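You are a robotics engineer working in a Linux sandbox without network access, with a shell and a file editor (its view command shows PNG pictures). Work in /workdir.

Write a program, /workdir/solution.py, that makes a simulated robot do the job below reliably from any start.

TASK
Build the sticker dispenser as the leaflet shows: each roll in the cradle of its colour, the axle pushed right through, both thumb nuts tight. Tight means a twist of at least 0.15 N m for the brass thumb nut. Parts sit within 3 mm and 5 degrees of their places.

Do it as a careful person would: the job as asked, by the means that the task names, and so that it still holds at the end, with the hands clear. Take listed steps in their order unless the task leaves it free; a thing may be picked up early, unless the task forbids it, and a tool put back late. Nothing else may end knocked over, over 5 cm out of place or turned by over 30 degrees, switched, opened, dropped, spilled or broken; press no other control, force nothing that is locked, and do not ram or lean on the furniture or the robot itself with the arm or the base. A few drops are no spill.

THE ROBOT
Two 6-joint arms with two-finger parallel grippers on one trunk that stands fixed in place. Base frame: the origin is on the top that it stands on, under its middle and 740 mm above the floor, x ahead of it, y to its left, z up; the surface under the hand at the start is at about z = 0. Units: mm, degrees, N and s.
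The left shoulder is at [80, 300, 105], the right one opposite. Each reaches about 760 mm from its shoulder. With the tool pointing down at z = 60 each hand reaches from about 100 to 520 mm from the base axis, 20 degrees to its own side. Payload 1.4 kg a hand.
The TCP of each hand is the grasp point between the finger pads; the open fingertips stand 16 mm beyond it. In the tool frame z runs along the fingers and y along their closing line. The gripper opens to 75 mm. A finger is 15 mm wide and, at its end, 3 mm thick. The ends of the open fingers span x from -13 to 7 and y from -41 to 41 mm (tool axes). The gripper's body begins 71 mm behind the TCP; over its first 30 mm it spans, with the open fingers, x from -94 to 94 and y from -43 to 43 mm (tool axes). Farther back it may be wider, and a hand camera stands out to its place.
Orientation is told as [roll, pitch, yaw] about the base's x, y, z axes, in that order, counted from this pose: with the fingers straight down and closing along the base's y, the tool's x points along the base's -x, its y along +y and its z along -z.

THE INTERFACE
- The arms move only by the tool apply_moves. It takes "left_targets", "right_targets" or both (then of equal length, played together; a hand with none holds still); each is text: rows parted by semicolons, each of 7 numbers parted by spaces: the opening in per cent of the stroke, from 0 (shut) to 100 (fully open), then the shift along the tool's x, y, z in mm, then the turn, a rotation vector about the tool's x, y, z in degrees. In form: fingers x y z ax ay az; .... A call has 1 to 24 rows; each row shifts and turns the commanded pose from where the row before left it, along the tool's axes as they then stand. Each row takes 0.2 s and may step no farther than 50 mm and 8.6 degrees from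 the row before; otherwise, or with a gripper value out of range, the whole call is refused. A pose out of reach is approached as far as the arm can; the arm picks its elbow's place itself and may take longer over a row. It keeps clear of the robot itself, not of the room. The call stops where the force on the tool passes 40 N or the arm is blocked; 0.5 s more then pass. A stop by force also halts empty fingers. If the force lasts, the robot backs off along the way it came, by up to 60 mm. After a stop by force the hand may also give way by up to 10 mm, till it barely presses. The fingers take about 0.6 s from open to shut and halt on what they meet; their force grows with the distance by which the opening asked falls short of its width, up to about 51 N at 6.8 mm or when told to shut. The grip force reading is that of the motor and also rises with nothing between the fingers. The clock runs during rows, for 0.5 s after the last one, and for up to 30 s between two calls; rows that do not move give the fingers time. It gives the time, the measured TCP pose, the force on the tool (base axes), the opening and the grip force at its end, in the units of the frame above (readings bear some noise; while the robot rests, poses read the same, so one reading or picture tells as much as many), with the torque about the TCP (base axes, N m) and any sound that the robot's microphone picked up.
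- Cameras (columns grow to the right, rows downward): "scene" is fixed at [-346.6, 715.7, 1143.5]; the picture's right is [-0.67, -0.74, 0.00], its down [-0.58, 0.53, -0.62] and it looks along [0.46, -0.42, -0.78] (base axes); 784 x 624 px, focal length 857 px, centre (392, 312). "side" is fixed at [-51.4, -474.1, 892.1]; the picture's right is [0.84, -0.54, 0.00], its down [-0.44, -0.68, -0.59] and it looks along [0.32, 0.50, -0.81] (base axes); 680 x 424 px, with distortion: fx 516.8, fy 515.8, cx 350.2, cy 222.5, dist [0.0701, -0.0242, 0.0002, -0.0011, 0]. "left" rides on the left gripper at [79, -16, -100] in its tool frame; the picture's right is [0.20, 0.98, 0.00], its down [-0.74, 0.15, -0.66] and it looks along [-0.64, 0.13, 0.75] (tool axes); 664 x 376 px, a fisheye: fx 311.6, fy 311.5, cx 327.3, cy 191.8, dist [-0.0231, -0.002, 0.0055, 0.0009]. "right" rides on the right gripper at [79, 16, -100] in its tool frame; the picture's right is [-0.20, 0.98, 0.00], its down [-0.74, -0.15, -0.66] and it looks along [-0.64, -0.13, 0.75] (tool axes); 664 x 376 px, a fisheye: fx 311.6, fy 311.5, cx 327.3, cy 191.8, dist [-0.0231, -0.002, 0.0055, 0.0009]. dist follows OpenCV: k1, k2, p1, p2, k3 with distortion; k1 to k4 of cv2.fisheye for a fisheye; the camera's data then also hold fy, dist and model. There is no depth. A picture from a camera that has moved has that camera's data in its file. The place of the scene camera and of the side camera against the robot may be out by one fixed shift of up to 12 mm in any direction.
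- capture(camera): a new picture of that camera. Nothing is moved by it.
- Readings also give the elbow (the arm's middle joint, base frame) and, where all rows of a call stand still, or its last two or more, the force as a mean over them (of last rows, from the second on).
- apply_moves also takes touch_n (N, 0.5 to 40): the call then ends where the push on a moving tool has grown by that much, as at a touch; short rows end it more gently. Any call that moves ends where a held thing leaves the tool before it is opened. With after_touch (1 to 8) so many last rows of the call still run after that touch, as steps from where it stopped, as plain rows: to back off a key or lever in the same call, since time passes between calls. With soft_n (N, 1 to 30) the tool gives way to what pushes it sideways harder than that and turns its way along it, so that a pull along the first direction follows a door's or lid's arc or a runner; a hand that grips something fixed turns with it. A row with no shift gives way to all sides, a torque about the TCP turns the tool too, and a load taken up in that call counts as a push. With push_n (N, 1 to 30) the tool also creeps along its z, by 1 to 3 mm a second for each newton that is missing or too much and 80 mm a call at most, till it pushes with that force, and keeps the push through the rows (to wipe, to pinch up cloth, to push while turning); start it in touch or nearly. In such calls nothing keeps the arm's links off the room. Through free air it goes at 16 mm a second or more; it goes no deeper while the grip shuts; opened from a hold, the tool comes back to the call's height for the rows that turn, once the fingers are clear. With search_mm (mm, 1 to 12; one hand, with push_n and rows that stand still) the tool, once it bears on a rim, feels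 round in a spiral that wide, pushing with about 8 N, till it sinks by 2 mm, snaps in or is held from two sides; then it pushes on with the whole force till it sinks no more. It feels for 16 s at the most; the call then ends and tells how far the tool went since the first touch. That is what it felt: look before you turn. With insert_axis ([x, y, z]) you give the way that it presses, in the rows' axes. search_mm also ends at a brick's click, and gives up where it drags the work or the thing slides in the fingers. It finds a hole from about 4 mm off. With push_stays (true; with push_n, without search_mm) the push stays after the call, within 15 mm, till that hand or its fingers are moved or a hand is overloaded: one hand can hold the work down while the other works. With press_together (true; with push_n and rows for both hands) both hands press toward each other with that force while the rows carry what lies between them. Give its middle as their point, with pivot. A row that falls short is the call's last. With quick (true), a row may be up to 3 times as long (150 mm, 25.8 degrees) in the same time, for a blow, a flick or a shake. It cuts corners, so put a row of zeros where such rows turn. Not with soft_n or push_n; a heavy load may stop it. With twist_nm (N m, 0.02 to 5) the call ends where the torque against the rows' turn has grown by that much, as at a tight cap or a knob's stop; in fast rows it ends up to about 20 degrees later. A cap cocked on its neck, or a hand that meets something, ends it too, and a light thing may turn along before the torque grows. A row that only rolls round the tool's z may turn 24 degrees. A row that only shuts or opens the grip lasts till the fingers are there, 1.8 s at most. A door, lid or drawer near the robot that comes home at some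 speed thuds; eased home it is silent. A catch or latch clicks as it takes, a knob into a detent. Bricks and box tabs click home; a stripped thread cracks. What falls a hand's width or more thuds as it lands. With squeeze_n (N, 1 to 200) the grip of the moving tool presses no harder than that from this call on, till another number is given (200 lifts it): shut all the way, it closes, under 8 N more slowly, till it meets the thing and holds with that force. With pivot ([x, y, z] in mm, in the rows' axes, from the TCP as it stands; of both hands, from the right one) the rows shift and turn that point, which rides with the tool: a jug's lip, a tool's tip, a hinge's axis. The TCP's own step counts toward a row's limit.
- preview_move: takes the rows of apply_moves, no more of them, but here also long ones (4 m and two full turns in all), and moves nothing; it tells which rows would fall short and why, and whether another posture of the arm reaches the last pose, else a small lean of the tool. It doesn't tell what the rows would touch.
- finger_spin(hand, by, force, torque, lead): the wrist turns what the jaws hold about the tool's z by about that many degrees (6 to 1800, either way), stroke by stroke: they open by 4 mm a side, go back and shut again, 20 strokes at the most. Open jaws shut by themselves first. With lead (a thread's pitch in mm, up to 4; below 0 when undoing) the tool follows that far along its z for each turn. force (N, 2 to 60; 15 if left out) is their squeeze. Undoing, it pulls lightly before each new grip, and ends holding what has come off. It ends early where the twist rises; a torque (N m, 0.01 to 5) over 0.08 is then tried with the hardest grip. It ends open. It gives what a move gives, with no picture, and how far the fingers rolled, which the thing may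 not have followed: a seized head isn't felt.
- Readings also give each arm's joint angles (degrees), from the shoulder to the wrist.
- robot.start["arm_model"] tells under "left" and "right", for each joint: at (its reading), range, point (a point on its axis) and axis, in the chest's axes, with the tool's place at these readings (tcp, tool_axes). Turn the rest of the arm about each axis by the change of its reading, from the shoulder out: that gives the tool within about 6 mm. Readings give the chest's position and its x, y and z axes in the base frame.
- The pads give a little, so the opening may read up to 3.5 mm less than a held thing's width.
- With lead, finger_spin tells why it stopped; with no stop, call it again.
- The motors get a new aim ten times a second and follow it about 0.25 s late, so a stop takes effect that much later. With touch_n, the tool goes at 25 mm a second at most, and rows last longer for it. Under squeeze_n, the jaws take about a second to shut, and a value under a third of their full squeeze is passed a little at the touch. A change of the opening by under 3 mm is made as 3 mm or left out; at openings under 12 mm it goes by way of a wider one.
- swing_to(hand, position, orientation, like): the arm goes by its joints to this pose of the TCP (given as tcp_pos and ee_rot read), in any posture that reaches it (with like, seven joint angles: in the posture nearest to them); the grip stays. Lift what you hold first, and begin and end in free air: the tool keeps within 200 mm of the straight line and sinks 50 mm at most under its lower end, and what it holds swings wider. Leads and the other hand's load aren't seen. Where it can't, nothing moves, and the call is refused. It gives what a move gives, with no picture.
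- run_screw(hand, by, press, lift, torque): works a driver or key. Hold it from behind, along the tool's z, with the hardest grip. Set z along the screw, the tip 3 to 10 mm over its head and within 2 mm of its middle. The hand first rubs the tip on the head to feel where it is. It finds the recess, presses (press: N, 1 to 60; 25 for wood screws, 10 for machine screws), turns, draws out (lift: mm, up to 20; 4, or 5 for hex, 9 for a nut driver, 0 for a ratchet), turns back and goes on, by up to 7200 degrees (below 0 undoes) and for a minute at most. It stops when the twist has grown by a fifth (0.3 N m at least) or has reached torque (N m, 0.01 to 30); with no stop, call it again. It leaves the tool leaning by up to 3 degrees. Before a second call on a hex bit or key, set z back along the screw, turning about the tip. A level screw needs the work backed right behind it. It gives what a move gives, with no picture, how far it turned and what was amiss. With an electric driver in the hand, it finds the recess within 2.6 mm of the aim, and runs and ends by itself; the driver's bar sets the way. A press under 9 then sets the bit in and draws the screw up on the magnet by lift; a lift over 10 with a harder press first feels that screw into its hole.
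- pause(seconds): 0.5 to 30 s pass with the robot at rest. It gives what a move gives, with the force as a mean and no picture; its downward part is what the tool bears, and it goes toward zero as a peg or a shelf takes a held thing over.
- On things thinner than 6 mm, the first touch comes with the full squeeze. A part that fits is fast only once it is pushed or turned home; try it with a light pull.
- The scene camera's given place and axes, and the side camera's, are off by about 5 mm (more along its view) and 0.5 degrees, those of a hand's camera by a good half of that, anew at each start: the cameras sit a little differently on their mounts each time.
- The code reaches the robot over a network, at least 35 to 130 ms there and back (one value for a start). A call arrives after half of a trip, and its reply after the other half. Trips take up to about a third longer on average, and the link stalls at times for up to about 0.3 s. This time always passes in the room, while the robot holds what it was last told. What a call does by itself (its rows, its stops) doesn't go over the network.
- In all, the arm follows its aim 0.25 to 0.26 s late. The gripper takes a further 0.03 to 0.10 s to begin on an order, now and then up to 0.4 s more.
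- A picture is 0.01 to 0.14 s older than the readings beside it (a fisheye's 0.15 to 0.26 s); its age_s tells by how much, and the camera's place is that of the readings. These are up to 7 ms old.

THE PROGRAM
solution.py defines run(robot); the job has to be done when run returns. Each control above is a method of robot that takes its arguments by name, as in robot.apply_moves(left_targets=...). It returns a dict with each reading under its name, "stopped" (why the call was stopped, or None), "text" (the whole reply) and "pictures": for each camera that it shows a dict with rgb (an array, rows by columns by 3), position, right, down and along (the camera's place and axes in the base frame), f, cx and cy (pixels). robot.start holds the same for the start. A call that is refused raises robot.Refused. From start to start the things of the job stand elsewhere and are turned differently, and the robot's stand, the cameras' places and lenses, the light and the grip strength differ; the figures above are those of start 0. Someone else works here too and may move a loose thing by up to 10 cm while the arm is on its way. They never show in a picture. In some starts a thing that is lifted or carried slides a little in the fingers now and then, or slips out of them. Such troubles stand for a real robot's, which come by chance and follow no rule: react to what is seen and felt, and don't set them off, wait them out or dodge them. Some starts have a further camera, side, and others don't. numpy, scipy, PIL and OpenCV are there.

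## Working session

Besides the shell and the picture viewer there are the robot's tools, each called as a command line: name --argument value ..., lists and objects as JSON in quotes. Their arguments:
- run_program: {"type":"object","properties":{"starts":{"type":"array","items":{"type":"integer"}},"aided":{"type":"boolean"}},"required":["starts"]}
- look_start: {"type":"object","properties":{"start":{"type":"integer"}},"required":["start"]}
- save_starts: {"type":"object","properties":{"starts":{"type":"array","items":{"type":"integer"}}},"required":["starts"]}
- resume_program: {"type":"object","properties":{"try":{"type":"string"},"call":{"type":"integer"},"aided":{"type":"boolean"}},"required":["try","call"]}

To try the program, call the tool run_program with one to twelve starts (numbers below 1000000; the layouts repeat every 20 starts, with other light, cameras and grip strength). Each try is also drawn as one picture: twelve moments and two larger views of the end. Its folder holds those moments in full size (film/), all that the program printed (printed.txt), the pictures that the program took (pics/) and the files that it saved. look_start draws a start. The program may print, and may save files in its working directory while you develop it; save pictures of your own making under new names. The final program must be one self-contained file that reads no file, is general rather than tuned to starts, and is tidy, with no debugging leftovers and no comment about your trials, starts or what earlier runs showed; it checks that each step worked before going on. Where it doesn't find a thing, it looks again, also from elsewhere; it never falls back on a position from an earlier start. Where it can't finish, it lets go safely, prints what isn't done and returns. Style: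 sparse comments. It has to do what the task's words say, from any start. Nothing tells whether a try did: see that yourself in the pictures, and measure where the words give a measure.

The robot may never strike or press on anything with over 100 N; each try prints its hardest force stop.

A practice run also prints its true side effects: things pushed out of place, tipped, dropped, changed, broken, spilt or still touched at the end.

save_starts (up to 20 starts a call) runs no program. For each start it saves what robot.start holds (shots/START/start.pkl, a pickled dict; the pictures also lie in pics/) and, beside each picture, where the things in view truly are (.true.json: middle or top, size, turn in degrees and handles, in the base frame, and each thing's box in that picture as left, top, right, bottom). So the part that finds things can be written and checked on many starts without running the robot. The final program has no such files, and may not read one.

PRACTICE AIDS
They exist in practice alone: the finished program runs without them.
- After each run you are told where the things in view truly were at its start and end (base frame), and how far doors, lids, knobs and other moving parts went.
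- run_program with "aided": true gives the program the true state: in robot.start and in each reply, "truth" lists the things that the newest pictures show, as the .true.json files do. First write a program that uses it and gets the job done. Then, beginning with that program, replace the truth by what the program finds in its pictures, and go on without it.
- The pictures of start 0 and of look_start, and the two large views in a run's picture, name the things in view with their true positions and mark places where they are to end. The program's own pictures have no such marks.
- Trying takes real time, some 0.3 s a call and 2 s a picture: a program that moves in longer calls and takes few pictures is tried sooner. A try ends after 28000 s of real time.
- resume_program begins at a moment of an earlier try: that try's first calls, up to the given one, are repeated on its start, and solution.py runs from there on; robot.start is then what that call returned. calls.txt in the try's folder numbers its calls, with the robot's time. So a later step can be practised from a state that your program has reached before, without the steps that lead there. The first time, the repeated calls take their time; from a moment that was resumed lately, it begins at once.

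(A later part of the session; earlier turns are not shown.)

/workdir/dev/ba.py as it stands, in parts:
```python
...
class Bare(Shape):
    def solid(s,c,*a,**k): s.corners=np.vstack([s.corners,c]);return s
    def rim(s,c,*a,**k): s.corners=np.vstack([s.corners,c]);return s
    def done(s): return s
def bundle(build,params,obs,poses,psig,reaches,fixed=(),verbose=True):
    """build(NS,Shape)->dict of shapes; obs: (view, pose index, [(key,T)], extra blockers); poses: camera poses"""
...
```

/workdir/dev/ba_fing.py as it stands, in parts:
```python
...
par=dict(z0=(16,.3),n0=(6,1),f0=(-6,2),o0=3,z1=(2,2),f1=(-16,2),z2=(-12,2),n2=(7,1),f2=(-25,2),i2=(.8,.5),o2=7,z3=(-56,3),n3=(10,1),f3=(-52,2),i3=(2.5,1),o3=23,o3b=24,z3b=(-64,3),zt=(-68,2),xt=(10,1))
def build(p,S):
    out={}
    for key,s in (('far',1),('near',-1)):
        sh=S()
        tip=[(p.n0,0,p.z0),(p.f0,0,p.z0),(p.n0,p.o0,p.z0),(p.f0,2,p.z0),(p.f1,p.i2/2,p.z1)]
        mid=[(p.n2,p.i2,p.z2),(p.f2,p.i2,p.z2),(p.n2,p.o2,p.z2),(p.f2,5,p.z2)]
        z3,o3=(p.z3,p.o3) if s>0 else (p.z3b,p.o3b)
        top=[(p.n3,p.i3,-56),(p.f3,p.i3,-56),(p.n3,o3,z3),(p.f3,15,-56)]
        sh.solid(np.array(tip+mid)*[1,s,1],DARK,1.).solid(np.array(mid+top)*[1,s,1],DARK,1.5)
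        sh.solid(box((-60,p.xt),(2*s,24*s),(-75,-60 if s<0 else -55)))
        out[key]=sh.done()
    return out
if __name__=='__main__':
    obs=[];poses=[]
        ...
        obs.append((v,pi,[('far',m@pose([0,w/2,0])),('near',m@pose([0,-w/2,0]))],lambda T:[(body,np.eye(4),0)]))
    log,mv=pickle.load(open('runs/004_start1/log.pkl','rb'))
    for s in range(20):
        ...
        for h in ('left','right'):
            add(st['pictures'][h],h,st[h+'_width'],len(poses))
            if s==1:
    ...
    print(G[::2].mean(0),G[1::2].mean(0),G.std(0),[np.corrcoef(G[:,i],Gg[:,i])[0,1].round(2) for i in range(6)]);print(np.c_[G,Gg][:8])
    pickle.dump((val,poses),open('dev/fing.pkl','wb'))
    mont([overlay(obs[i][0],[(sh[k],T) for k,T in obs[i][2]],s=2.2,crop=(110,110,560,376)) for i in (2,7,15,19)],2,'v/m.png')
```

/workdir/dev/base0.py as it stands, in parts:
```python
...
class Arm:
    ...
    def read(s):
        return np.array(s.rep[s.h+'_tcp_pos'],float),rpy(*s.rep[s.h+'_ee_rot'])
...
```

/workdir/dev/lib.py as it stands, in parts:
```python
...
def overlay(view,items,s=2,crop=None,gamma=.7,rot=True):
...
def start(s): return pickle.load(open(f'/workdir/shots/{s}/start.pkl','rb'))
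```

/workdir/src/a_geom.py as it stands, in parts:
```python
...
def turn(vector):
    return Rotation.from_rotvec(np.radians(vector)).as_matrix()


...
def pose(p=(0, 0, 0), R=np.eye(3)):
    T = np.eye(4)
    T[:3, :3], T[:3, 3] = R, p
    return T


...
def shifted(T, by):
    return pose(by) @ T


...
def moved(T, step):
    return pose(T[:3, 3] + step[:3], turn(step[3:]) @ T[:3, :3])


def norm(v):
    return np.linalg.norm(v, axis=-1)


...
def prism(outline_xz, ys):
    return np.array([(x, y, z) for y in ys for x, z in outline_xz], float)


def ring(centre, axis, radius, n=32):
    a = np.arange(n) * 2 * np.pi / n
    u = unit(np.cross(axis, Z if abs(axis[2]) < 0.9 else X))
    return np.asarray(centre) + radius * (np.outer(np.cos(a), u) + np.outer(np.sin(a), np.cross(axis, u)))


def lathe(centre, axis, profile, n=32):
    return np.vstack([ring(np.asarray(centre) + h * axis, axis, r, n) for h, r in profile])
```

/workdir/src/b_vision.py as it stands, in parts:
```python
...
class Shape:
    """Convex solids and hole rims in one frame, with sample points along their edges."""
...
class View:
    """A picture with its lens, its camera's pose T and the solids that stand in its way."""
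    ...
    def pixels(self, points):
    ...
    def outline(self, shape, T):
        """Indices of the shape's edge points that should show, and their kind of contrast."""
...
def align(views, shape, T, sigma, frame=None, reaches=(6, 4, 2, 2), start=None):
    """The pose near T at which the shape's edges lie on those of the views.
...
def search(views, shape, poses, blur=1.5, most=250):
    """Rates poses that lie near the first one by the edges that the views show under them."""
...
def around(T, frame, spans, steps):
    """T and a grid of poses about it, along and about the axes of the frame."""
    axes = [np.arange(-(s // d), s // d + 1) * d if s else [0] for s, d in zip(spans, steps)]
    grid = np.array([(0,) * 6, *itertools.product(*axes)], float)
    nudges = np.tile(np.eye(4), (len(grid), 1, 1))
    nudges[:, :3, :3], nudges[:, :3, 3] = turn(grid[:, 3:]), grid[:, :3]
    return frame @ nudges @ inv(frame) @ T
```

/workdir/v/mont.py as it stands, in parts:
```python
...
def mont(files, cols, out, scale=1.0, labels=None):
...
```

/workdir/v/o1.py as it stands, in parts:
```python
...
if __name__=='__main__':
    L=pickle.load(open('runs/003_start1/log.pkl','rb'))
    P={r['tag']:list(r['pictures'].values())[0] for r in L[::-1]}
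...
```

View /workdir/v/m.png

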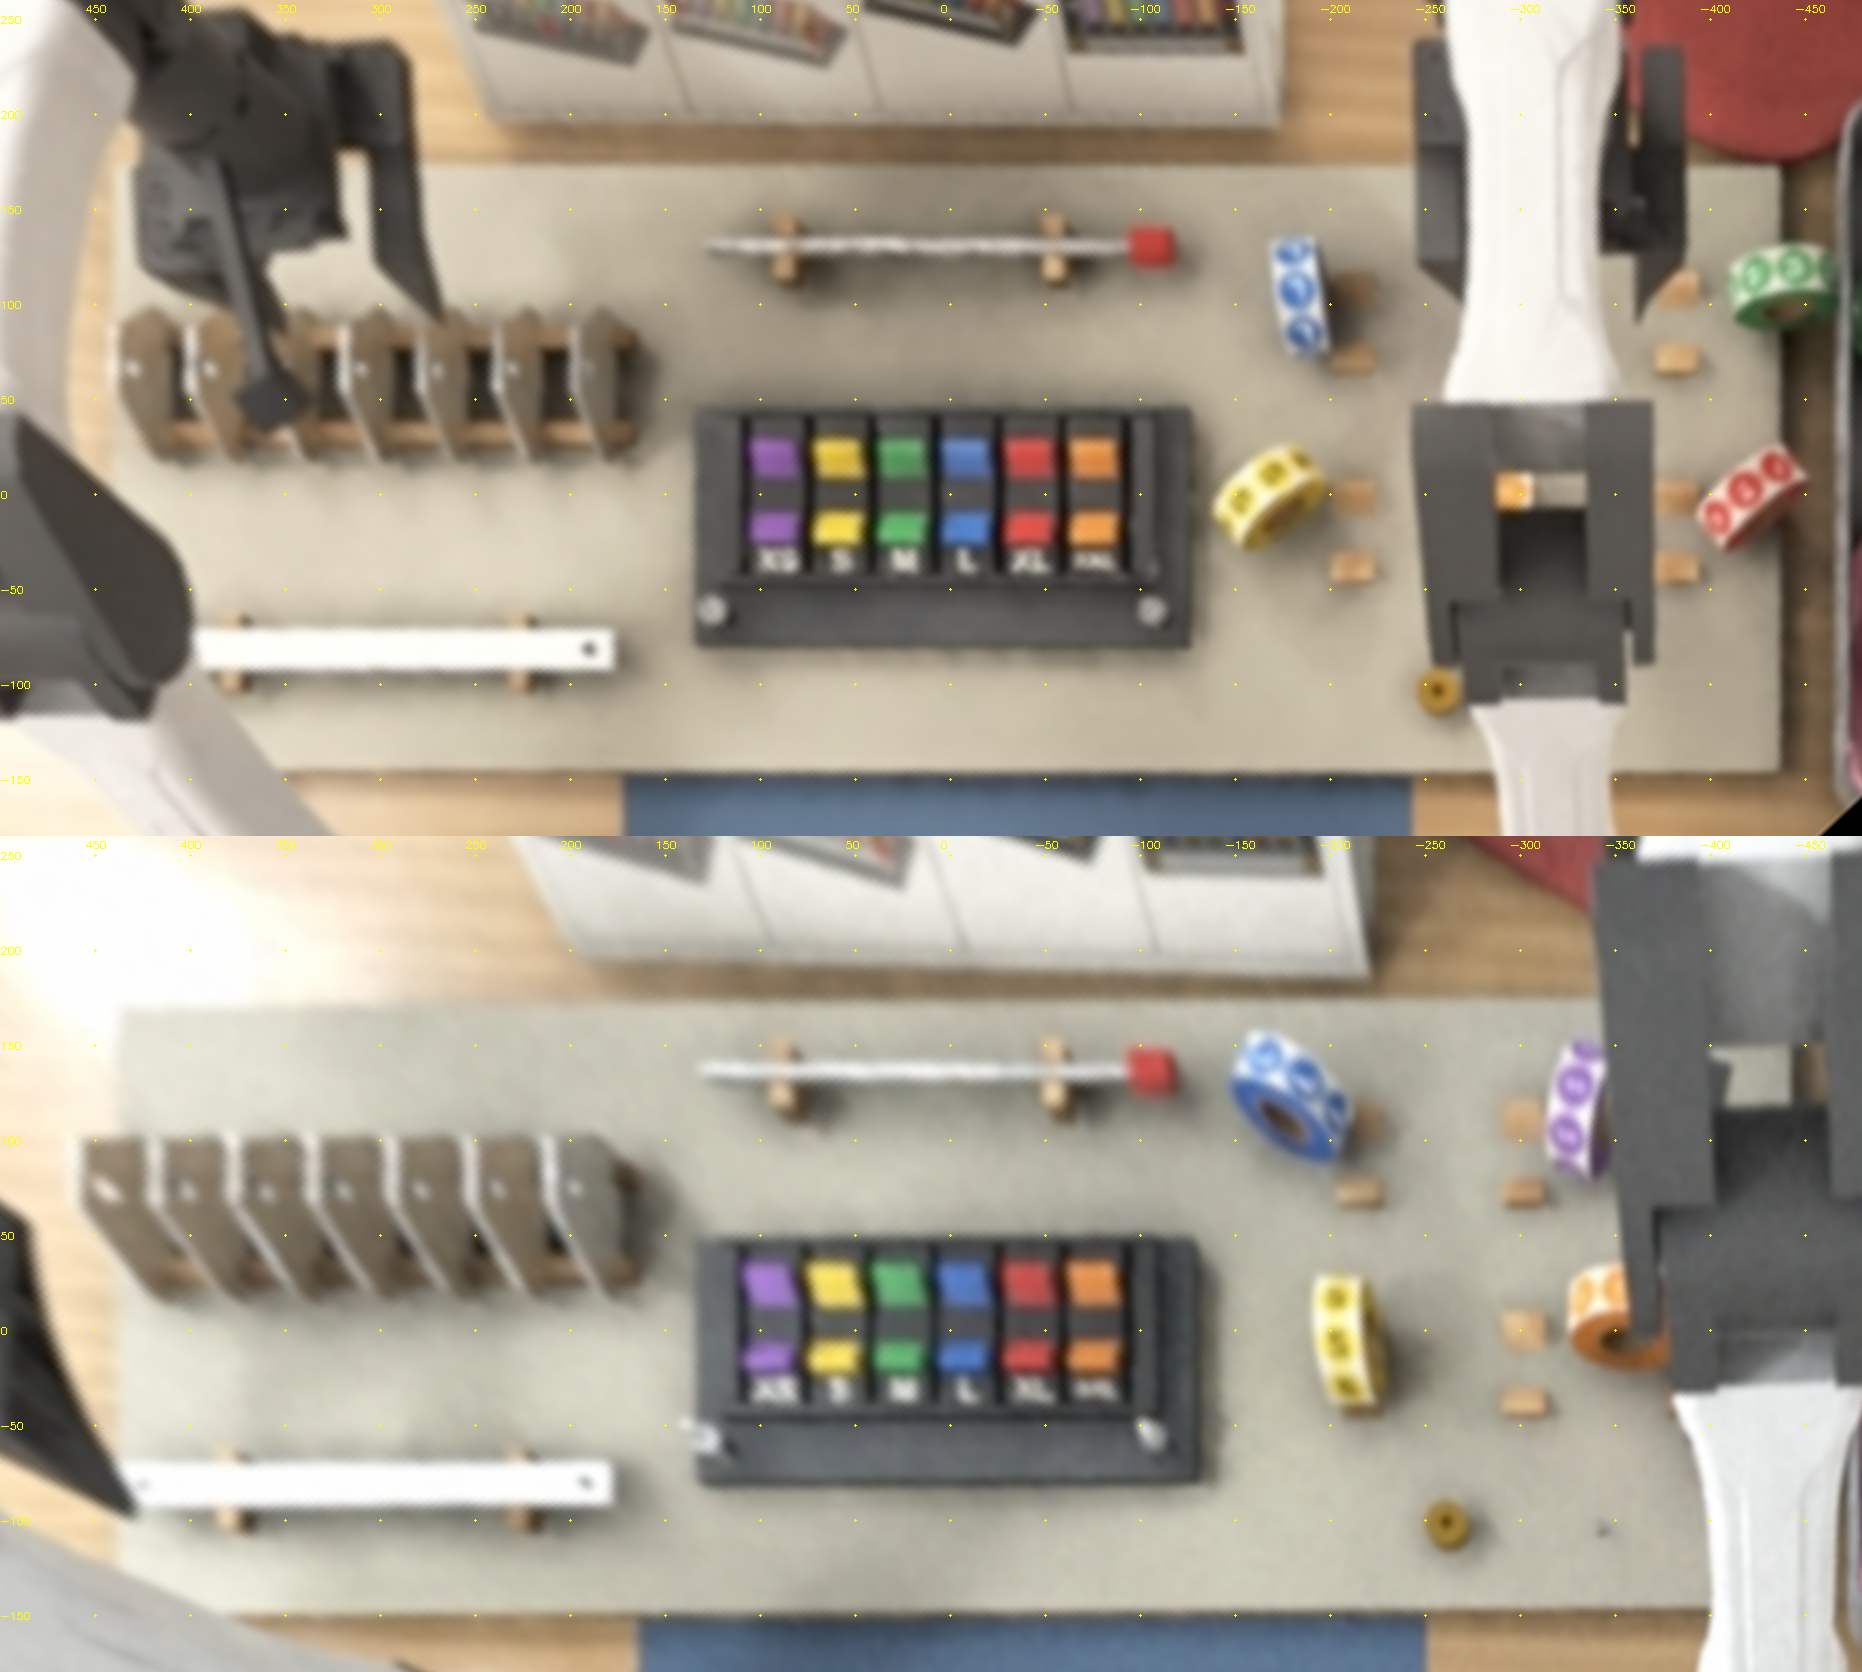

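```bash
cd /workdir; cat > dev/ba_kit.py <<'E'
exec(open('/workdir/dev/ba_fing.py').read().split("if __name__")[0].replace('def build','def buildf').replace('par=','parf='))
fv,fposes=pickle.load(open('dev/fing.pkl','rb')); FS=buildf(NS(**fv),Shape)
BODY=Shape().solid(box((-94,14),(-62,62),(-100,-66))).done()
def handblock(h,w,mount):
    m=np.diag([1,-1,1,1.]) if h=='right' else np.eye(4)
    def f(Tc):
        Tt=Tc@inv(mount)
        return [(FS['far'],Tt@m@pose([0,w/2,0]),1.5),(FS['near'],Tt@m@pose([0,-w/2,0]),1.5),(BODY,Tt,1.)]
    return f
par=dict(bx=0,by=0,pitch=33,ww=11,wi=10,wo=27,wm=22,wz0=28,wzi=27,wz1=37,wz2=35,
 fx0=-82,fx1=46,fy=130,fz=20,rx=45,ry=112,rz=31,sx=-65,sy=114,sr=7,sz=38,tr=3,tz=54,tz1=52,
 kx0=-150,kx1=170,ky0=-440,ky1=440,kz=(12,.01),
 cw=11,ci=12,co=25,cz=20,czo=20,cm=22,
 rrx=25,rrw=5,rrz=22,rrg=2,rre=12,
 vy0=-57,vy1=83,vw=6,vx=16,vz=30,vi=10,
 qy0=220,qy1=370,qw=5,qx=18,qz=24,
 pa=34,pz0=7,pz1=20,pt=17,ph=37,pr=5,pw=(40,.1),pH=(48,.1),pT=(1.5,.05),
 bh=114,br=4,bz=(24.5,.3),bt=(4.5,.5),bl=(126,.3),bw=(10,.3),
 ar=4,az=(28,.3),ak=-101,ak0=(-123,.3),akr=(10,.3),at=(123,.3),at1=110,atr=1.5)
def build(p,S):
    c=S()
    for k in range(6):
        y=p.by+(k-2.5)*p.pitch
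        for s in (1,-1):
            c.solid(prism([(p.bx+s*x,z) for x,z in ((p.wi,p.wzi),(p.wo,p.wz0),(p.wo,p.wz2),(p.wm,p.wz1))],(y-p.ww,y+p.ww)),VIVID,1.5)
    b=S()
    b.solid(box((p.fx0,p.fx1),(p.by-p.fy,p.by+p.fy),(12,p.fz)),DARK,2)
    for s in (1,-1): b.solid(box((p.bx+s*41,p.bx+s*p.rx),(p.by-p.ry,p.by+p.ry),(19,p.rz)),DARK if s>0 else None)
    b.solid(box((-41,41),(-110,110),(19,26)))
    st=S()
    for s in (1,-1):
        st.solid(lathe((p.sx,p.by+s*p.sy,0),Z,[(p.fz,p.sr),(p.sz,p.sr)],24),PLAIN,1.5,True)
        st.solid(lathe((p.sx,p.by+s*p.sy,0),Z,[(p.sz-1,p.tr),(p.tz1,p.tr),(p.tz,p.tr-1)],24),PLAIN,1.)
    k=S().solid(box((p.kx0,p.kx1),(p.ky0,p.ky1),(p.kz-.3,p.kz)),PLAIN,6)
    ch=S()
    for x0 in (-25,85):
        for y in (-215,-300,-385):
            for s in (1,-1):
                ch.solid(prism([(x0+s*x,z) for x,z in ((p.ci,12),(p.co,12),(p.co,p.czo),(p.cm,p.cz))],(y-p.cw,y+p.cw)),VIVID,2)
    w=S()
    ys=[176-p.rre]+[176+39*i+s*p.rrg for i in range(7) for s in (-1,1)]+[410+p.rre]
    for s in (1,-1):
        for i in range(8): w.solid(box((50+s*p.rrx-p.rrw,50+s*p.rrx+p.rrw),ys[2*i:2*i+2],(12,p.rrz)),VIVID,2)
    v=S()
    for y in (p.vy0,p.vy1):
        for s in (1,-1): v.solid(prism([(120+s*x,z) for x,z in ((0,12),(p.vx,12),(p.vx,p.vz),(p.vi,p.vz),(0,22))],(y-p.vw,y+p.vw)),VIVID,1.5)
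    q=S()
    for y in (p.qy0,p.qy1): q.solid(box((-90-p.qx,-90+p.qx),(y-p.qw,y+p.qw),(12,p.qz)),VIVID,1.5)
    pl=S()
    for i in range(7):
        y=176+39*i
        pl.solid(prism([(50+s*x,12+z) for s in (1,-1) for x,z in ((p.pa,0),(p.pw,p.pz0),(p.pw,p.pz1),(p.pt,p.pH))],(y-p.pT,y+p.pT)),PLAIN,2,True)
        for s in (1,-1): pl.rim(ring((50,y+s*1.5,12+p.ph),Y,p.pr,20),s*Y,PLAIN)
    ba=S().solid(box((-90-p.bw,-90+p.bw),(295-p.bl,295+p.bl),(p.bz,p.bz+p.bt)),PLAIN,2.5,True)
    for s in (1,-1): ba.rim(ring((-90,295+s*p.bh,p.bz+p.bt),Z,p.br,20),Z,PLAIN)
    ax=S().solid(lathe((120,0,p.az),Y,[(p.ak-1,p.ar),(p.at1,p.ar),(p.at,p.atr)],24),PLAIN,2).solid(lathe((120,0,p.az),Y,[(p.ak0,p.akr),(p.ak,p.akr)],32),VIVID,1.5)
    return {k:v.done() for k,v in dict(cradle=c,base=b,stud=st,board=k,chock=ch,rack=w,v=v,q=q,plates=pl,bar=ba,axle=ax).items()}
ROLL=Shape().solid(lathe((0,0,0),X,[(-11,27.5),(11,27.5)],24)).done()
KIT=pose([340,80,0])
def load():
    out=[]
    L=pickle.load(open('runs/003_start1/log.pkl','rb'))
    rolls=[(ROLL,pose(t['centre'],turn([0,0,t['yaw']])),2) for t in json.load(open('shots/1/pics/000_side.true.json'))['things'] if 'roll' in t['name']]
    log,mv=pickle.load(open('runs/004_start1/log.pkl','rb'))
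    W={m[4]:m[3] for m in mv}
    for i,r in list(enumerate(log))+[(None,r) for r in L if r['tag'][:4] not in('leaf','shut')]:
        h,pic=list(r['pictures'].items())[0]
        w=75 if i is None else W[i][h+'_width']
        v=View(pic); st=start(1); given=inv(tcp(st,h))@View(st['pictures'][h]).T
        mount=fposes[2+(h=='right')]; v.tcp=v.T@inv(given); v.T=v.tcp@mount; v.h=h; v.mount=mount; v.tag=r['tag']
        hb=handblock(h,w,mount); v.extra=lambda T,hb=hb: hb(T)+rolls
        out.append(v)
    return out
if __name__=='__main__':
    V=load(); val={k:(v[0] if isinstance(v,tuple) else v) for k,v in par.items()}; sh=build(NS(**val),Shape)
    good=[]
    for i,v in enumerate(V):
        v.blockers=v.extra(v.T)+[(s,KIT,0) for s in sh.values()]
        n=len(v.outline(sh['cradle'],KIT)[0])
        if n<150 or v.tag in('fing','small'): continue
        F=pose(v.T[:3,3],v.T[:3,:3])
        P=around(KIT,F,(0,0,8,8,8,4),(1,1,8,.5,.5,2)); sc=search([v],sh['cradle'],P,2,120); T=P[sc.argmax()]
        f=align([v],sh['cradle'],T,(10,10,10,3,3,3),F,(8,6,4,3))
        v.T=KIT@inv(f.T)@v.T; print(i,v.tag,n,round(sc.max(),2),round(f.share,2),gap(v.tcp,v.T@inv(v.mount)))
        if f.share>.15: good.append(i)
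    obs=[(V[i],k,[(key,KIT) for key in ('cradle','base','stud')],V[i].extra) for k,i in enumerate(good)]
    poses=[V[i].T for i in good]
    val,sh=bundle(build,par,obs,poses,np.array([8,8,8,3,3,3.]),(8,6,5,4,3,3,2,2),fixed=[k for k in par if k[0] not in 'wfst' and k not in('pitch','rx','ry','rz')])
    pickle.dump((val,{i:V[i].T for i in good}),open('dev/kit1.pkl','wb'))
    mont([overlay(V[i],[(s,KIT) for s in sh.values()],s=1.45) for i in good[0:24:4]],2,'v/m.png')
E
time python3 dev/ba_kit.py
```

```text
5 base 572 0.67 0.78 [10.49  4.91 -1.97  3.22 -1.2   0.53]
6 base 490 0.67 0.85 [ 9.07  7.22 -3.81  2.65 -4.08 -0.37]
7 base 528 0.67 0.84 [11.88  6.99 -3.45  2.65 -2.78 -0.15]
8 base 626 0.59 0.74 [15.27  6.99 -4.2   2.72 -1.44  0.74]
9 base 648 0.68 0.92 [ 8.73  1.06 -1.05  4.14 -4.83  0.59]
10 base 604 0.71 0.95 [13.72  2.44  9.17  5.08 -1.79  0.42]
11 base 491 0.65 0.86 [17.09  4.69  9.88  5.54  0.43 -0.96]
12 base 450 0.68 0.92 [10.17  1.98  4.57  4.43 -2.47  1.43]
13 base 625 0.62 0.67 [14.03  6.3  -2.28  3.04 -0.08  0.81]
14 base 667 0.65 0.7 [ 9.4   4.15 -3.76  3.15 -2.22  0.05]
15 base 551 0.64 0.74 [10.59  2.89  0.19  1.54 -0.55 -0.02]
16 base 559 0.61 0.94 [ 7.36  2.78 -4.97  3.68 -3.5   1.23]
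19 left 428 0.55 0.84 [0.51 3.08 2.66 3.23 0.43 2.19]
20 left 630 0.55 0.77 [ 5.    8.83 11.51  1.65  1.48  0.26]
23 left 239 0.59 0.8 [-12.07   3.33  10.69   1.07   1.98   1.68]
24 left 638 0.58 0.76 [-11.73   1.07   8.63   1.67   2.73   2.49]
25 left 639 0.59 0.77 [-11.91   1.03   8.52   1.69   2.71   2.52]
26 left 639 0.6 0.77 [-12.03   0.87   8.58   1.7    2.72   2.56]
27 left 640 0.58 0.77 [-14.14   1.11  10.32   1.83   2.85   2.76]
53 right 573 0.74 0.84 [ 6.98 -1.57 -6.09 -0.06 -1.7   0.86]
54 right 511 0.73 0.8 [ 4.84 -0.78 -1.07 -1.52 -0.83 -0.43]
55 right 661 0.71 0.76 [ 7.06 -3.51  3.83 -1.3   0.47  0.88]
56 right 492 0.7 0.81 [13.17 -1.5   3.65 -1.28  1.11  2.09]
57 right 695 0.67 0.73 [ 2.99 -5.31  5.8  -1.24 -0.66  0.74]
58 right 645 0.67 0.94 [-0.51 -2.4   7.43 -0.14 -0.9   0.53]
62 rack 247 0.57 0.88 [-0.43  3.3  13.57  3.31  0.65  1.05]
65 bar 480 0.6 0.79 [-6.03  1.47 10.53  2.78  1.65  1.77]
66 bar2 548 0.62 0.81 [-1.28  5.3   8.33  3.79  0.94  1.92]
67 base 579 0.72 0.86 [ 9.63  5.28 -3.32  3.   -2.98  0.32]
68 base2 684 0.67 0.66 [ 8.99  2.97  0.19  3.2  -2.24  0.23]
69 base3 577 0.62 0.73 [ 8.93  2.66 -1.28  3.38 -1.    0.45]
70 base4 578 0.53 0.91 [11.43  7.02  7.89  4.51 -0.91  0.74]
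71 base5 437 0.63 0.77 [11.11  3.51  4.61  3.07 -5.59 -0.21]Traceback (most recent call last):
  File "/workdir/dev/ba_kit.py", line 83, in <module>
    f=align([v],sh['cradle'],T,(10,10,10,3,3,3),F,(8,6,4,3))
  File "/workdir/src/b_vision.py", line 192, in align
    found.append((view, shape.points[index], *view.matches(shape, now, index, look, reach)))
                                              ~~~~~~~~~~~~^^^^^^^^^^^^^^^^^^^^^^^^^^^^^^^^
  File "/workdir/src/b_vision.py", line 161, in matches
    c = self.contrast(uv, normals, look, reach + 1)
  File "/workdir/src/b_vision.py", line 152, in contrast
    rgb = self.colours(uv[:, None, None] + across + along).mean(2)
          ~~~~~~~~~~~~^^^^^^^^^^^^^^^^^^^^^^^^^^^^^^^^^^^^
  File "/workdir/src/b_vision.py", line 126, in colours
    return found.reshape(padded.size // 2, -1)[:len(flat)].reshape(*pixels.shape[:-1], -1)
           ~~~~~~~~~~~~~~~~~~~~~~~~~~~~~~~~~~~~~~~~~~~~~~~~~~~~~~~^^^^^^^^^^^^^^^^^^^^^^^^
ValueError: cannot reshape array of size 0 into shape (0,17,3,newaxis)

real	0m23.226s
user	0m21.473s
sys	0m2.209s
```

View /workdir/v/m.png

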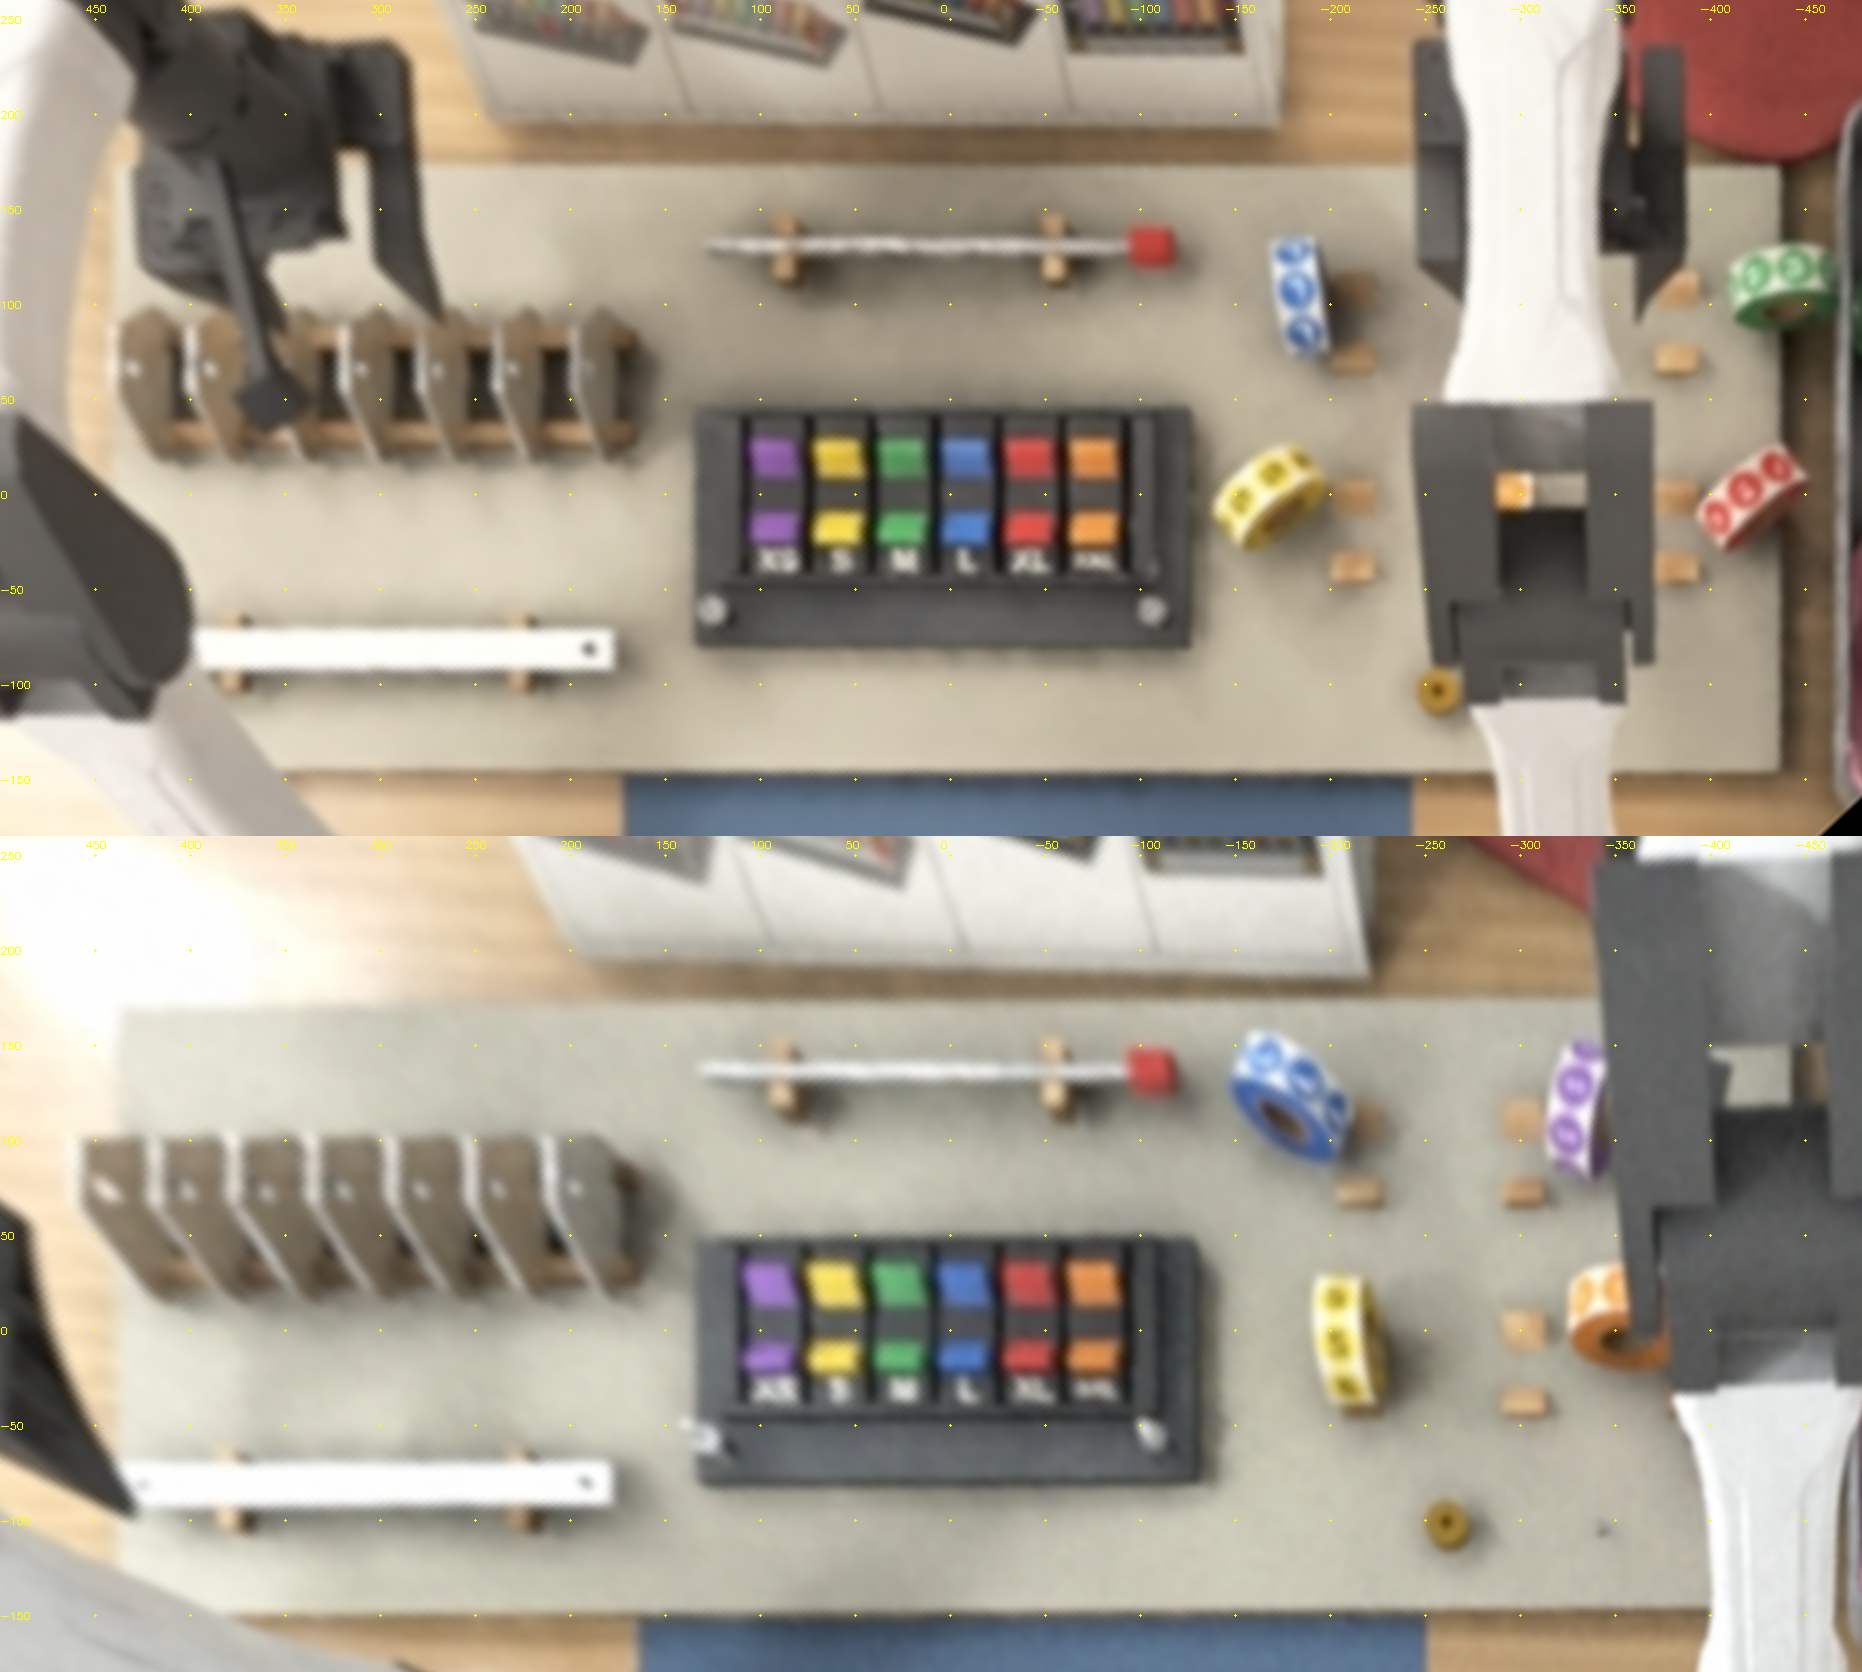

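```bash
cd /workdir; python3 - <<'E'
s=open('src/b_vision.py').read()
s=s.replace("return found.reshape(padded.size // 2, -1)[:len(flat)].reshape(*pixels.shape[:-1], -1)","return found.reshape(padded.size // 2, -1)[:len(flat)].reshape(pixels.shape[:-1] + image.shape[2:])")
open('src/b_vision.py','w').write(s)
s=open('dev/ba_kit.py').read()
s=s.replace("print(i,v.tag,n,round(sc.max(),2),round(f.share,2),gap(v.tcp,v.T@inv(v.mount)))","").replace("f.share>.15","f.share>.55")
open('dev/ba_kit.py','w').write(s)
E
rm v/m.png; time python3 dev/ba_kit.py
```

```text
8 {'cradle': np.float32(0.64), 'base': np.float32(0.15), 'stud': np.float32(0.14)}
6 {'cradle': np.float32(0.79), 'base': np.float32(0.56), 'stud': np.float32(0.39)}
5 {'cradle': np.float32(0.84), 'base': np.float32(0.66), 'stud': np.float32(0.48)}
4 {'cradle': np.float32(0.85), 'base': np.float32(0.75), 'stud': np.float32(0.58)}
3 {'cradle': np.float32(0.85), 'base': np.float32(0.79), 'stud': np.float32(0.61)}
3 {'cradle': np.float32(0.85), 'base': np.float32(0.79), 'stud': np.float32(0.62)}
2 {'cradle': np.float32(0.85), 'base': np.float32(0.79), 'stud': np.float32(0.62)}
2 {'cradle': np.float32(0.84), 'base': np.float32(0.79), 'stud': np.float32(0.62)}
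pitch=33.56, ww=11.14, wi=9.96, wo=26.28, wm=19.62, wz0=30.37, wzi=30.20, wz1=37.11, wz2=37.51, fx0=-76.86, fx1=50.12, fy=131.57, fz=21.61, rx=46.76, ry=114.59, rz=29.83, sx=-63.04, sy=115.86, sr=7.06, sz=38.08, tr=3.00, tz=52.32, tz1=50.18
real	0m32.054s
user	0m30.495s
sys	0m2.166s
```

View /workdir/v/m.png

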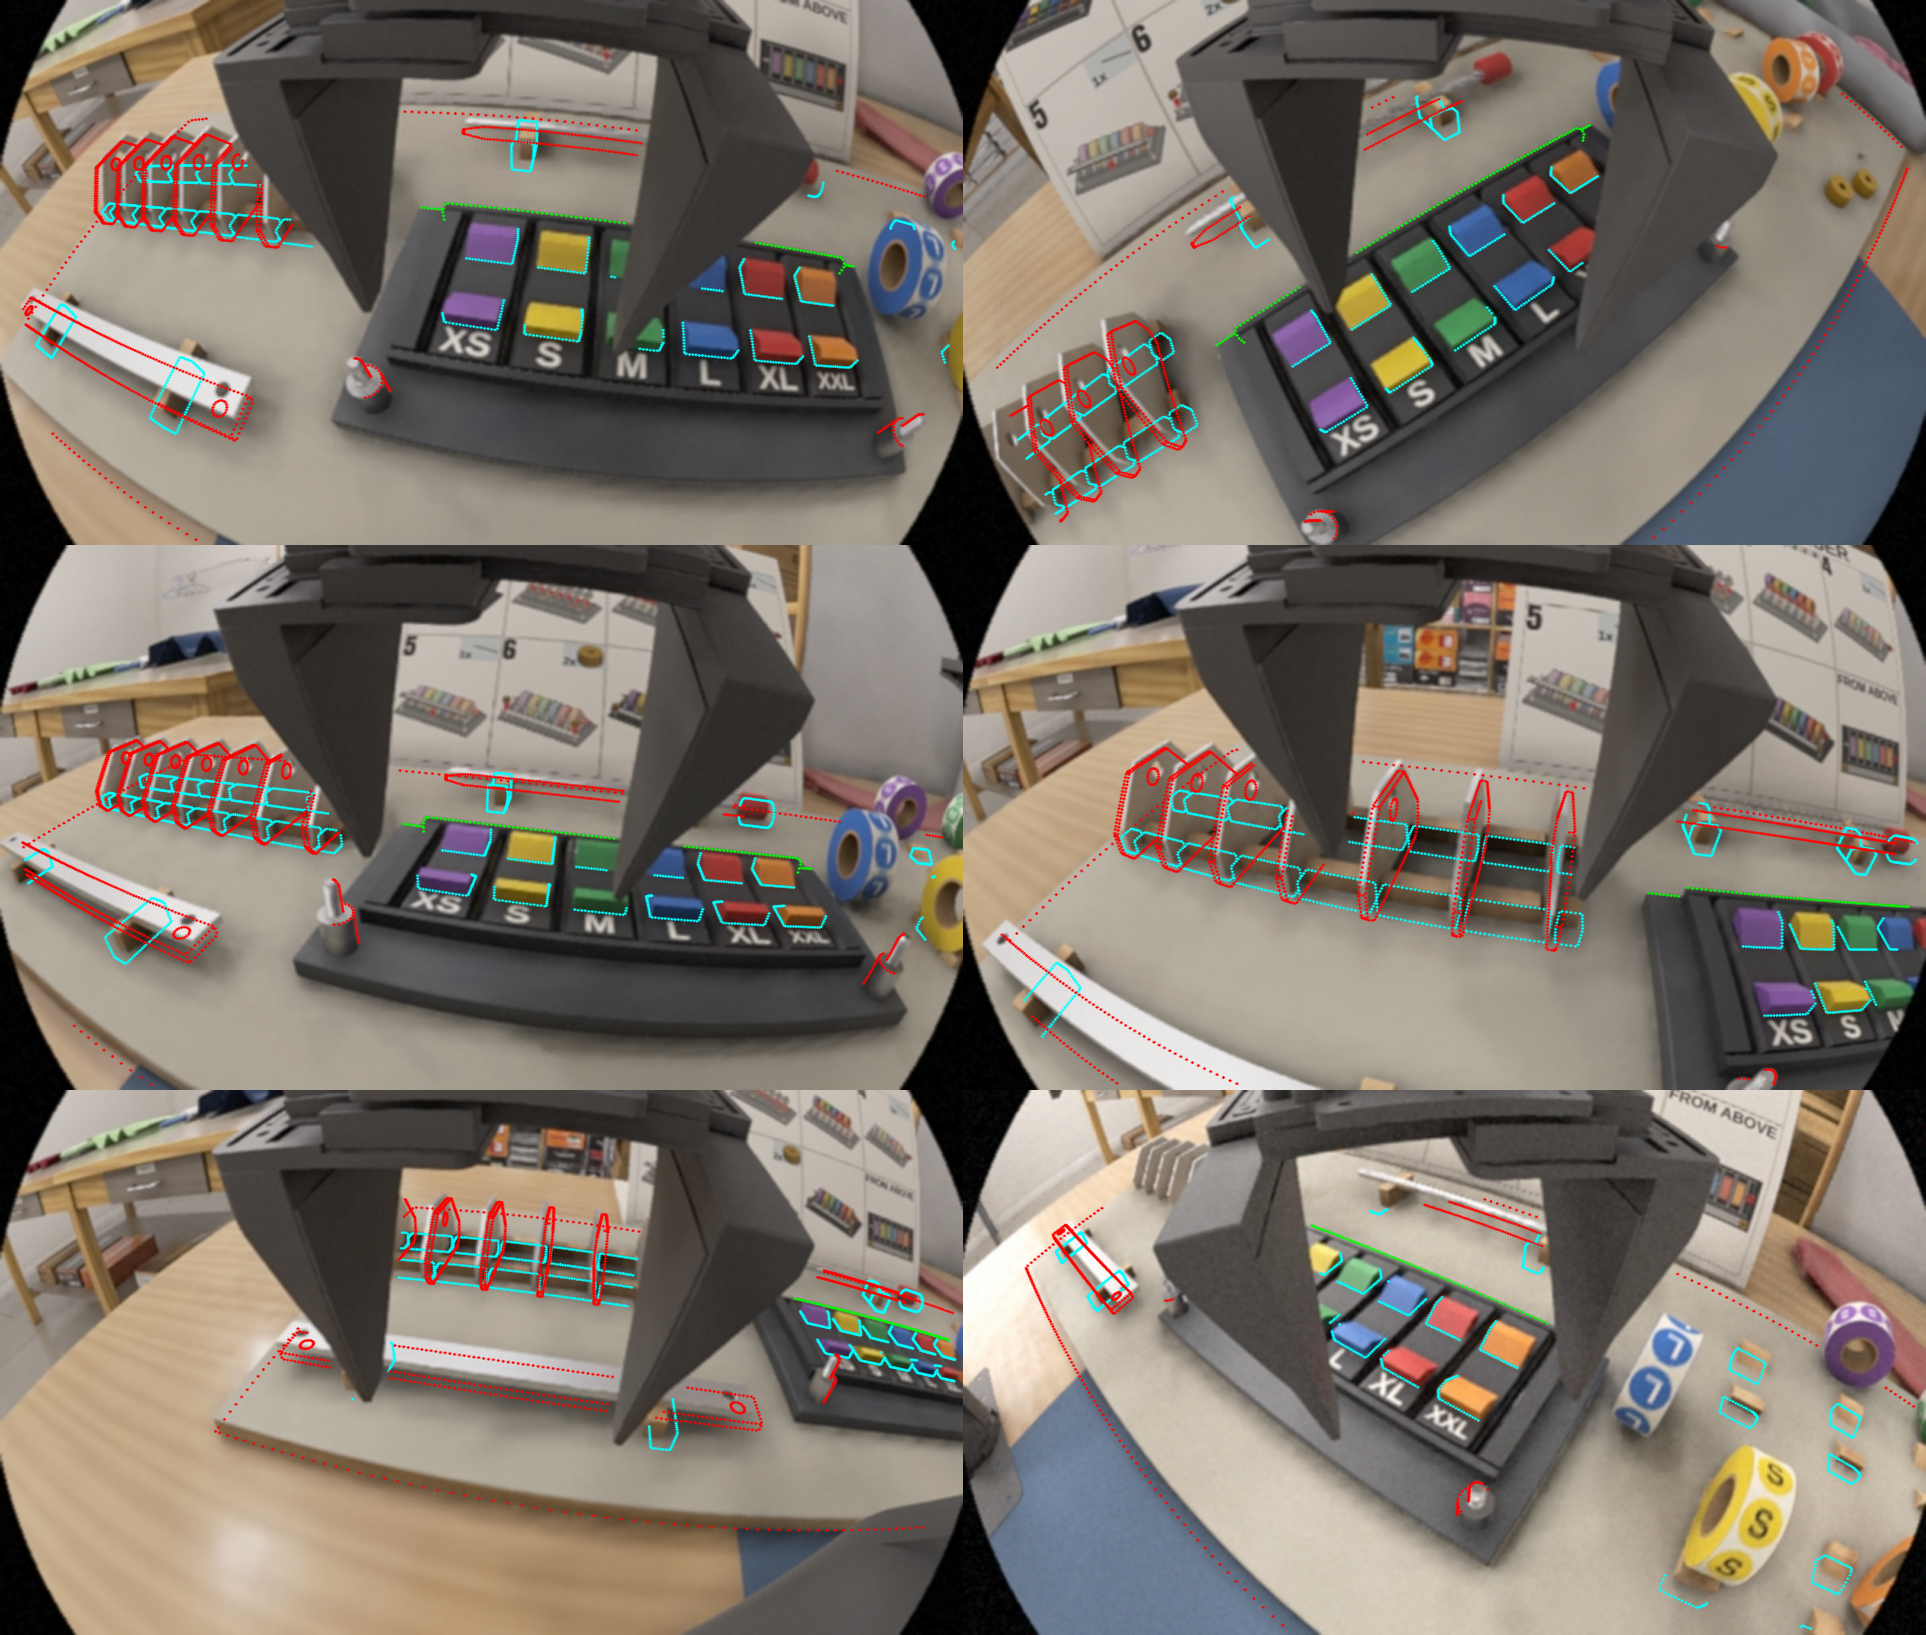

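```bash
cd /workdir; cat > dev/ba_kit2.py <<'E'
exec(open('/workdir/dev/ba_kit.py').read().split("if __name__=='__main__':\n    V=")[0])
val,PT=pickle.load(open('dev/kit1.pkl','rb'))
V=load()
for k in ('bx','fx0','fx1','sx'): val[k]-=5
for k in par: par[k]=(val[k],par[k][1]) if isinstance(par[k],tuple) else val[k]
for i in PT: V[i].T=shifted(PT[i],[-5,0,0])
keys=('cradle','base','stud','board','chock','rack','v','q','plates','bar','axle')
good=sorted(PT)
def go(good,reaches):
    obs=[(V[i],k,[(key,KIT) for key in keys],V[i].extra) for k,i in enumerate(good)]
    val,sh=bundle(build,par,obs,[V[i].T for i in good],np.array([8,8,8,3,3,3.]),reaches)
    for k in par: par[k]=(val[k] if par[k][1]>1 else par[k][0],par[k][1]) if isinstance(par[k],tuple) else val[k]
    return val,sh
val,sh=go(good,(5,5,4,4,3))
allsh=Shape()
for i,v in enumerate(V):
    if i in good or v.tag=='small' or (v.tag=='fing' and i not in(0,48)): continue
    j=min([j for j in good if V[j].h==v.h],key=lambda j:norm(gap(V[j].tcp,v.tcp)*[1,1,1,2,2,2]))
    v.T=moved(v.tcp,gap(V[j].tcp,V[j].T@inv(v.mount)))@v.mount
    v.blockers=v.extra(v.T)+[(s,KIT,-.3) for s in sh.values()]
    F=v.T.copy(); P=around(KIT,F,(0,0,8,4,4,2),(1,1,8,.5,.5,2))
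    sc=sum(search([v],sh[k],P,2,80)*min(1,len(v.outline(sh[k],KIT)[0])/200) for k in keys if k not in('stud',))
    v.T=KIT@inv(P[sc.argmax()])@v.T; good.append(i)
val,sh=go(good,(6,5,4,3,2,2))
pickle.dump((val,{i:V[i].T for i in good}),open('dev/kit2.pkl','wb'))
ims=[]
for i in (5,17,20,21,58,64):
    V[i].blockers=V[i].extra(V[i].T)+[(s,KIT,-.3) for s in sh.values()]
    ims.append(overlay(V[i],[(s,KIT) for s in sh.values()],s=1.45))
mont(ims,2,'v/m.png')
E
rm v/m.png; time python3 dev/ba_kit2.py | sed 's/np.float32//g'
```

```text
5 {'cradle': (0.84), 'base': (0.79), 'stud': (0.6), 'board': (0.03), 'chock': (0.02), 'rack': (0.01), 'v': (0.03), 'q': (0.01), 'plates': (0.17), 'bar': (0.06), 'axle': (0.2)}
5 {'cradle': (0.85), 'base': (0.76), 'stud': (0.61), 'board': (0.7), 'chock': (0.48), 'rack': (0.18), 'v': (0.28), 'q': (0.31), 'plates': (0.43), 'bar': (0.42), 'axle': (0.37)}
4 {'cradle': (0.85), 'base': (0.76), 'stud': (0.61), 'board': (0.76), 'chock': (0.7), 'rack': (0.26), 'v': (0.43), 'q': (0.47), 'plates': (0.53), 'bar': (0.78), 'axle': (0.63)}
4 {'cradle': (0.85), 'base': (0.76), 'stud': (0.61), 'board': (0.77), 'chock': (0.73), 'rack': (0.29), 'v': (0.45), 'q': (0.49), 'plates': (0.57), 'bar': (0.8), 'axle': (0.63)}
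3 {'cradle': (0.85), 'base': (0.76), 'stud': (0.62), 'board': (0.79), 'chock': (0.74), 'rack': (0.29), 'v': (0.46), 'q': (0.47), 'plates': (0.64), 'bar': (0.83), 'axle': (0.63)}
bx=-9.93, by=0.91, pitch=33.16, ww=10.99, wi=9.83, wo=25.99, wm=19.41, wz0=30.14, wzi=29.84, wz1=36.74, wz2=36.97, fx0=-85.86, fx1=39.59, fy=130.01, fz=21.44, rx=46.25, ry=113.31, rz=29.25, sx=-72.13, sy=114.61, sr=6.94, sz=37.79, tr=2.95, tz=51.94, tz1=49.66, kx0=-149.89, kx1=168.64, ky0=-438.94, ky1=441.06, kz=11.99, cw=10.83, ci=10.00, co=25.41, cz=18.31, czo=19.43, cm=19.31?, rrx=24.92, rrw=4.72, rrz=22.03, rrg=5.50, rre=12.33, vy0=-59.39, vy1=81.16, vw=4.81, vx=15.63, vz=29.47, vi=5.40, qy0=222.01, qy1=372.05, qw=4.67, qx=19.71, qz=23.97, pa=38.20, pz0=2.87, pz1=15.65, pt=16.01, ph=33.34, pr=2.32, pw=39.85, pH=47.52, pT=0.11, bh=111.96, br=3.53, bz=24.06, bt=4.52, bl=124.01, bw=9.91, ar=0.01, az=27.16, ak=-101.23, ak0=-121.35, akr=9.91, at=122.56, at1=109.97?, atr=0.17
6 {'cradle': (0.81), 'base': (0.69), 'stud': (0.55), 'board': (0.63), 'chock': (0.63), 'rack': (0.26), 'v': (0.4), 'q': (0.41), 'plates': (0.28), 'bar': (0.56), 'axle': (0.35)}
5 {'cradle': (0.84), 'base': (0.76), 'stud': (0.59), 'board': (0.8), 'chock': (0.73), 'rack': (0.3), 'v': (0.46), 'q': (0.51), 'plates': (0.56), 'bar': (0.73), 'axle': (0.61)}
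4 {'cradle': (0.84), 'base': (0.76), 'stud': (0.61), 'board': (0.8), 'chock': (0.73), 'rack': (0.3), 'v': (0.46), 'q': (0.51), 'plates': (0.63), 'bar': (0.74), 'axle': (0.61)}
3 {'cradle': (0.84), 'base': (0.76), 'stud': (0.61), 'board': (0.8), 'chock': (0.73), 'rack': (0.3), 'v': (0.46), 'q': (0.51), 'plates': (0.65), 'bar': (0.75), 'axle': (0.61)}
2 {'cradle': (0.84), 'base': (0.76), 'stud': (0.62), 'board': (0.8), 'chock': (0.73), 'rack': (0.3), 'v': (0.46), 'q': (0.51), 'plates': (0.66), 'bar': (0.75), 'axle': (0.61)}
2 {'cradle': (0.84), 'base': (0.75), 'stud': (0.61), 'board': (0.79), 'chock': (0.72), 'rack': (0.3), 'v': (0.46), 'q': (0.51), 'plates': (0.66), 'bar': (0.75), 'axle': (0.6)}
bx=-9.93, by=1.01, pitch=33.15, ww=11.01, wi=9.83, wo=26.00, wm=19.47, wz0=30.15, wzi=29.84, wz1=36.81, wz2=36.97, fx0=-85.82, fx1=39.57, fy=129.95, fz=21.48, rx=46.19, ry=113.23, rz=29.31, sx=-72.15, sy=114.52, sr=6.96, sz=37.83, tr=2.99, tz=51.95, tz1=49.62, kx0=-149.79, kx1=168.72, ky0=-439.10, ky1=441.42, kz=11.99, cw=10.83, ci=10.01, co=25.52, cz=18.21, czo=19.40, cm=19.23?, rrx=24.92, rrw=4.83, rrz=21.93, rrg=5.56, rre=12.34, vy0=-59.24, vy1=81.31, vw=4.79, vx=15.93, vz=29.41, vi=5.25, qy0=221.95, qy1=371.72, qw=4.50, qx=19.60, qz=24.15, pa=38.21, pz0=2.97, pz1=15.65, pt=15.84, ph=33.51, pr=2.21, pw=39.89, pH=47.60, pT=0.09, bh=112.03, br=3.52, bz=24.18, bt=4.52, bl=124.15, bw=9.90, ar=0.01, az=26.99, ak=-101.04, ak0=-121.39, akr=10.24, at=122.73, at1=109.97?, atr=0.01
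real	0m47.684s
user	0m50.510s
sys	0m0.777s
```

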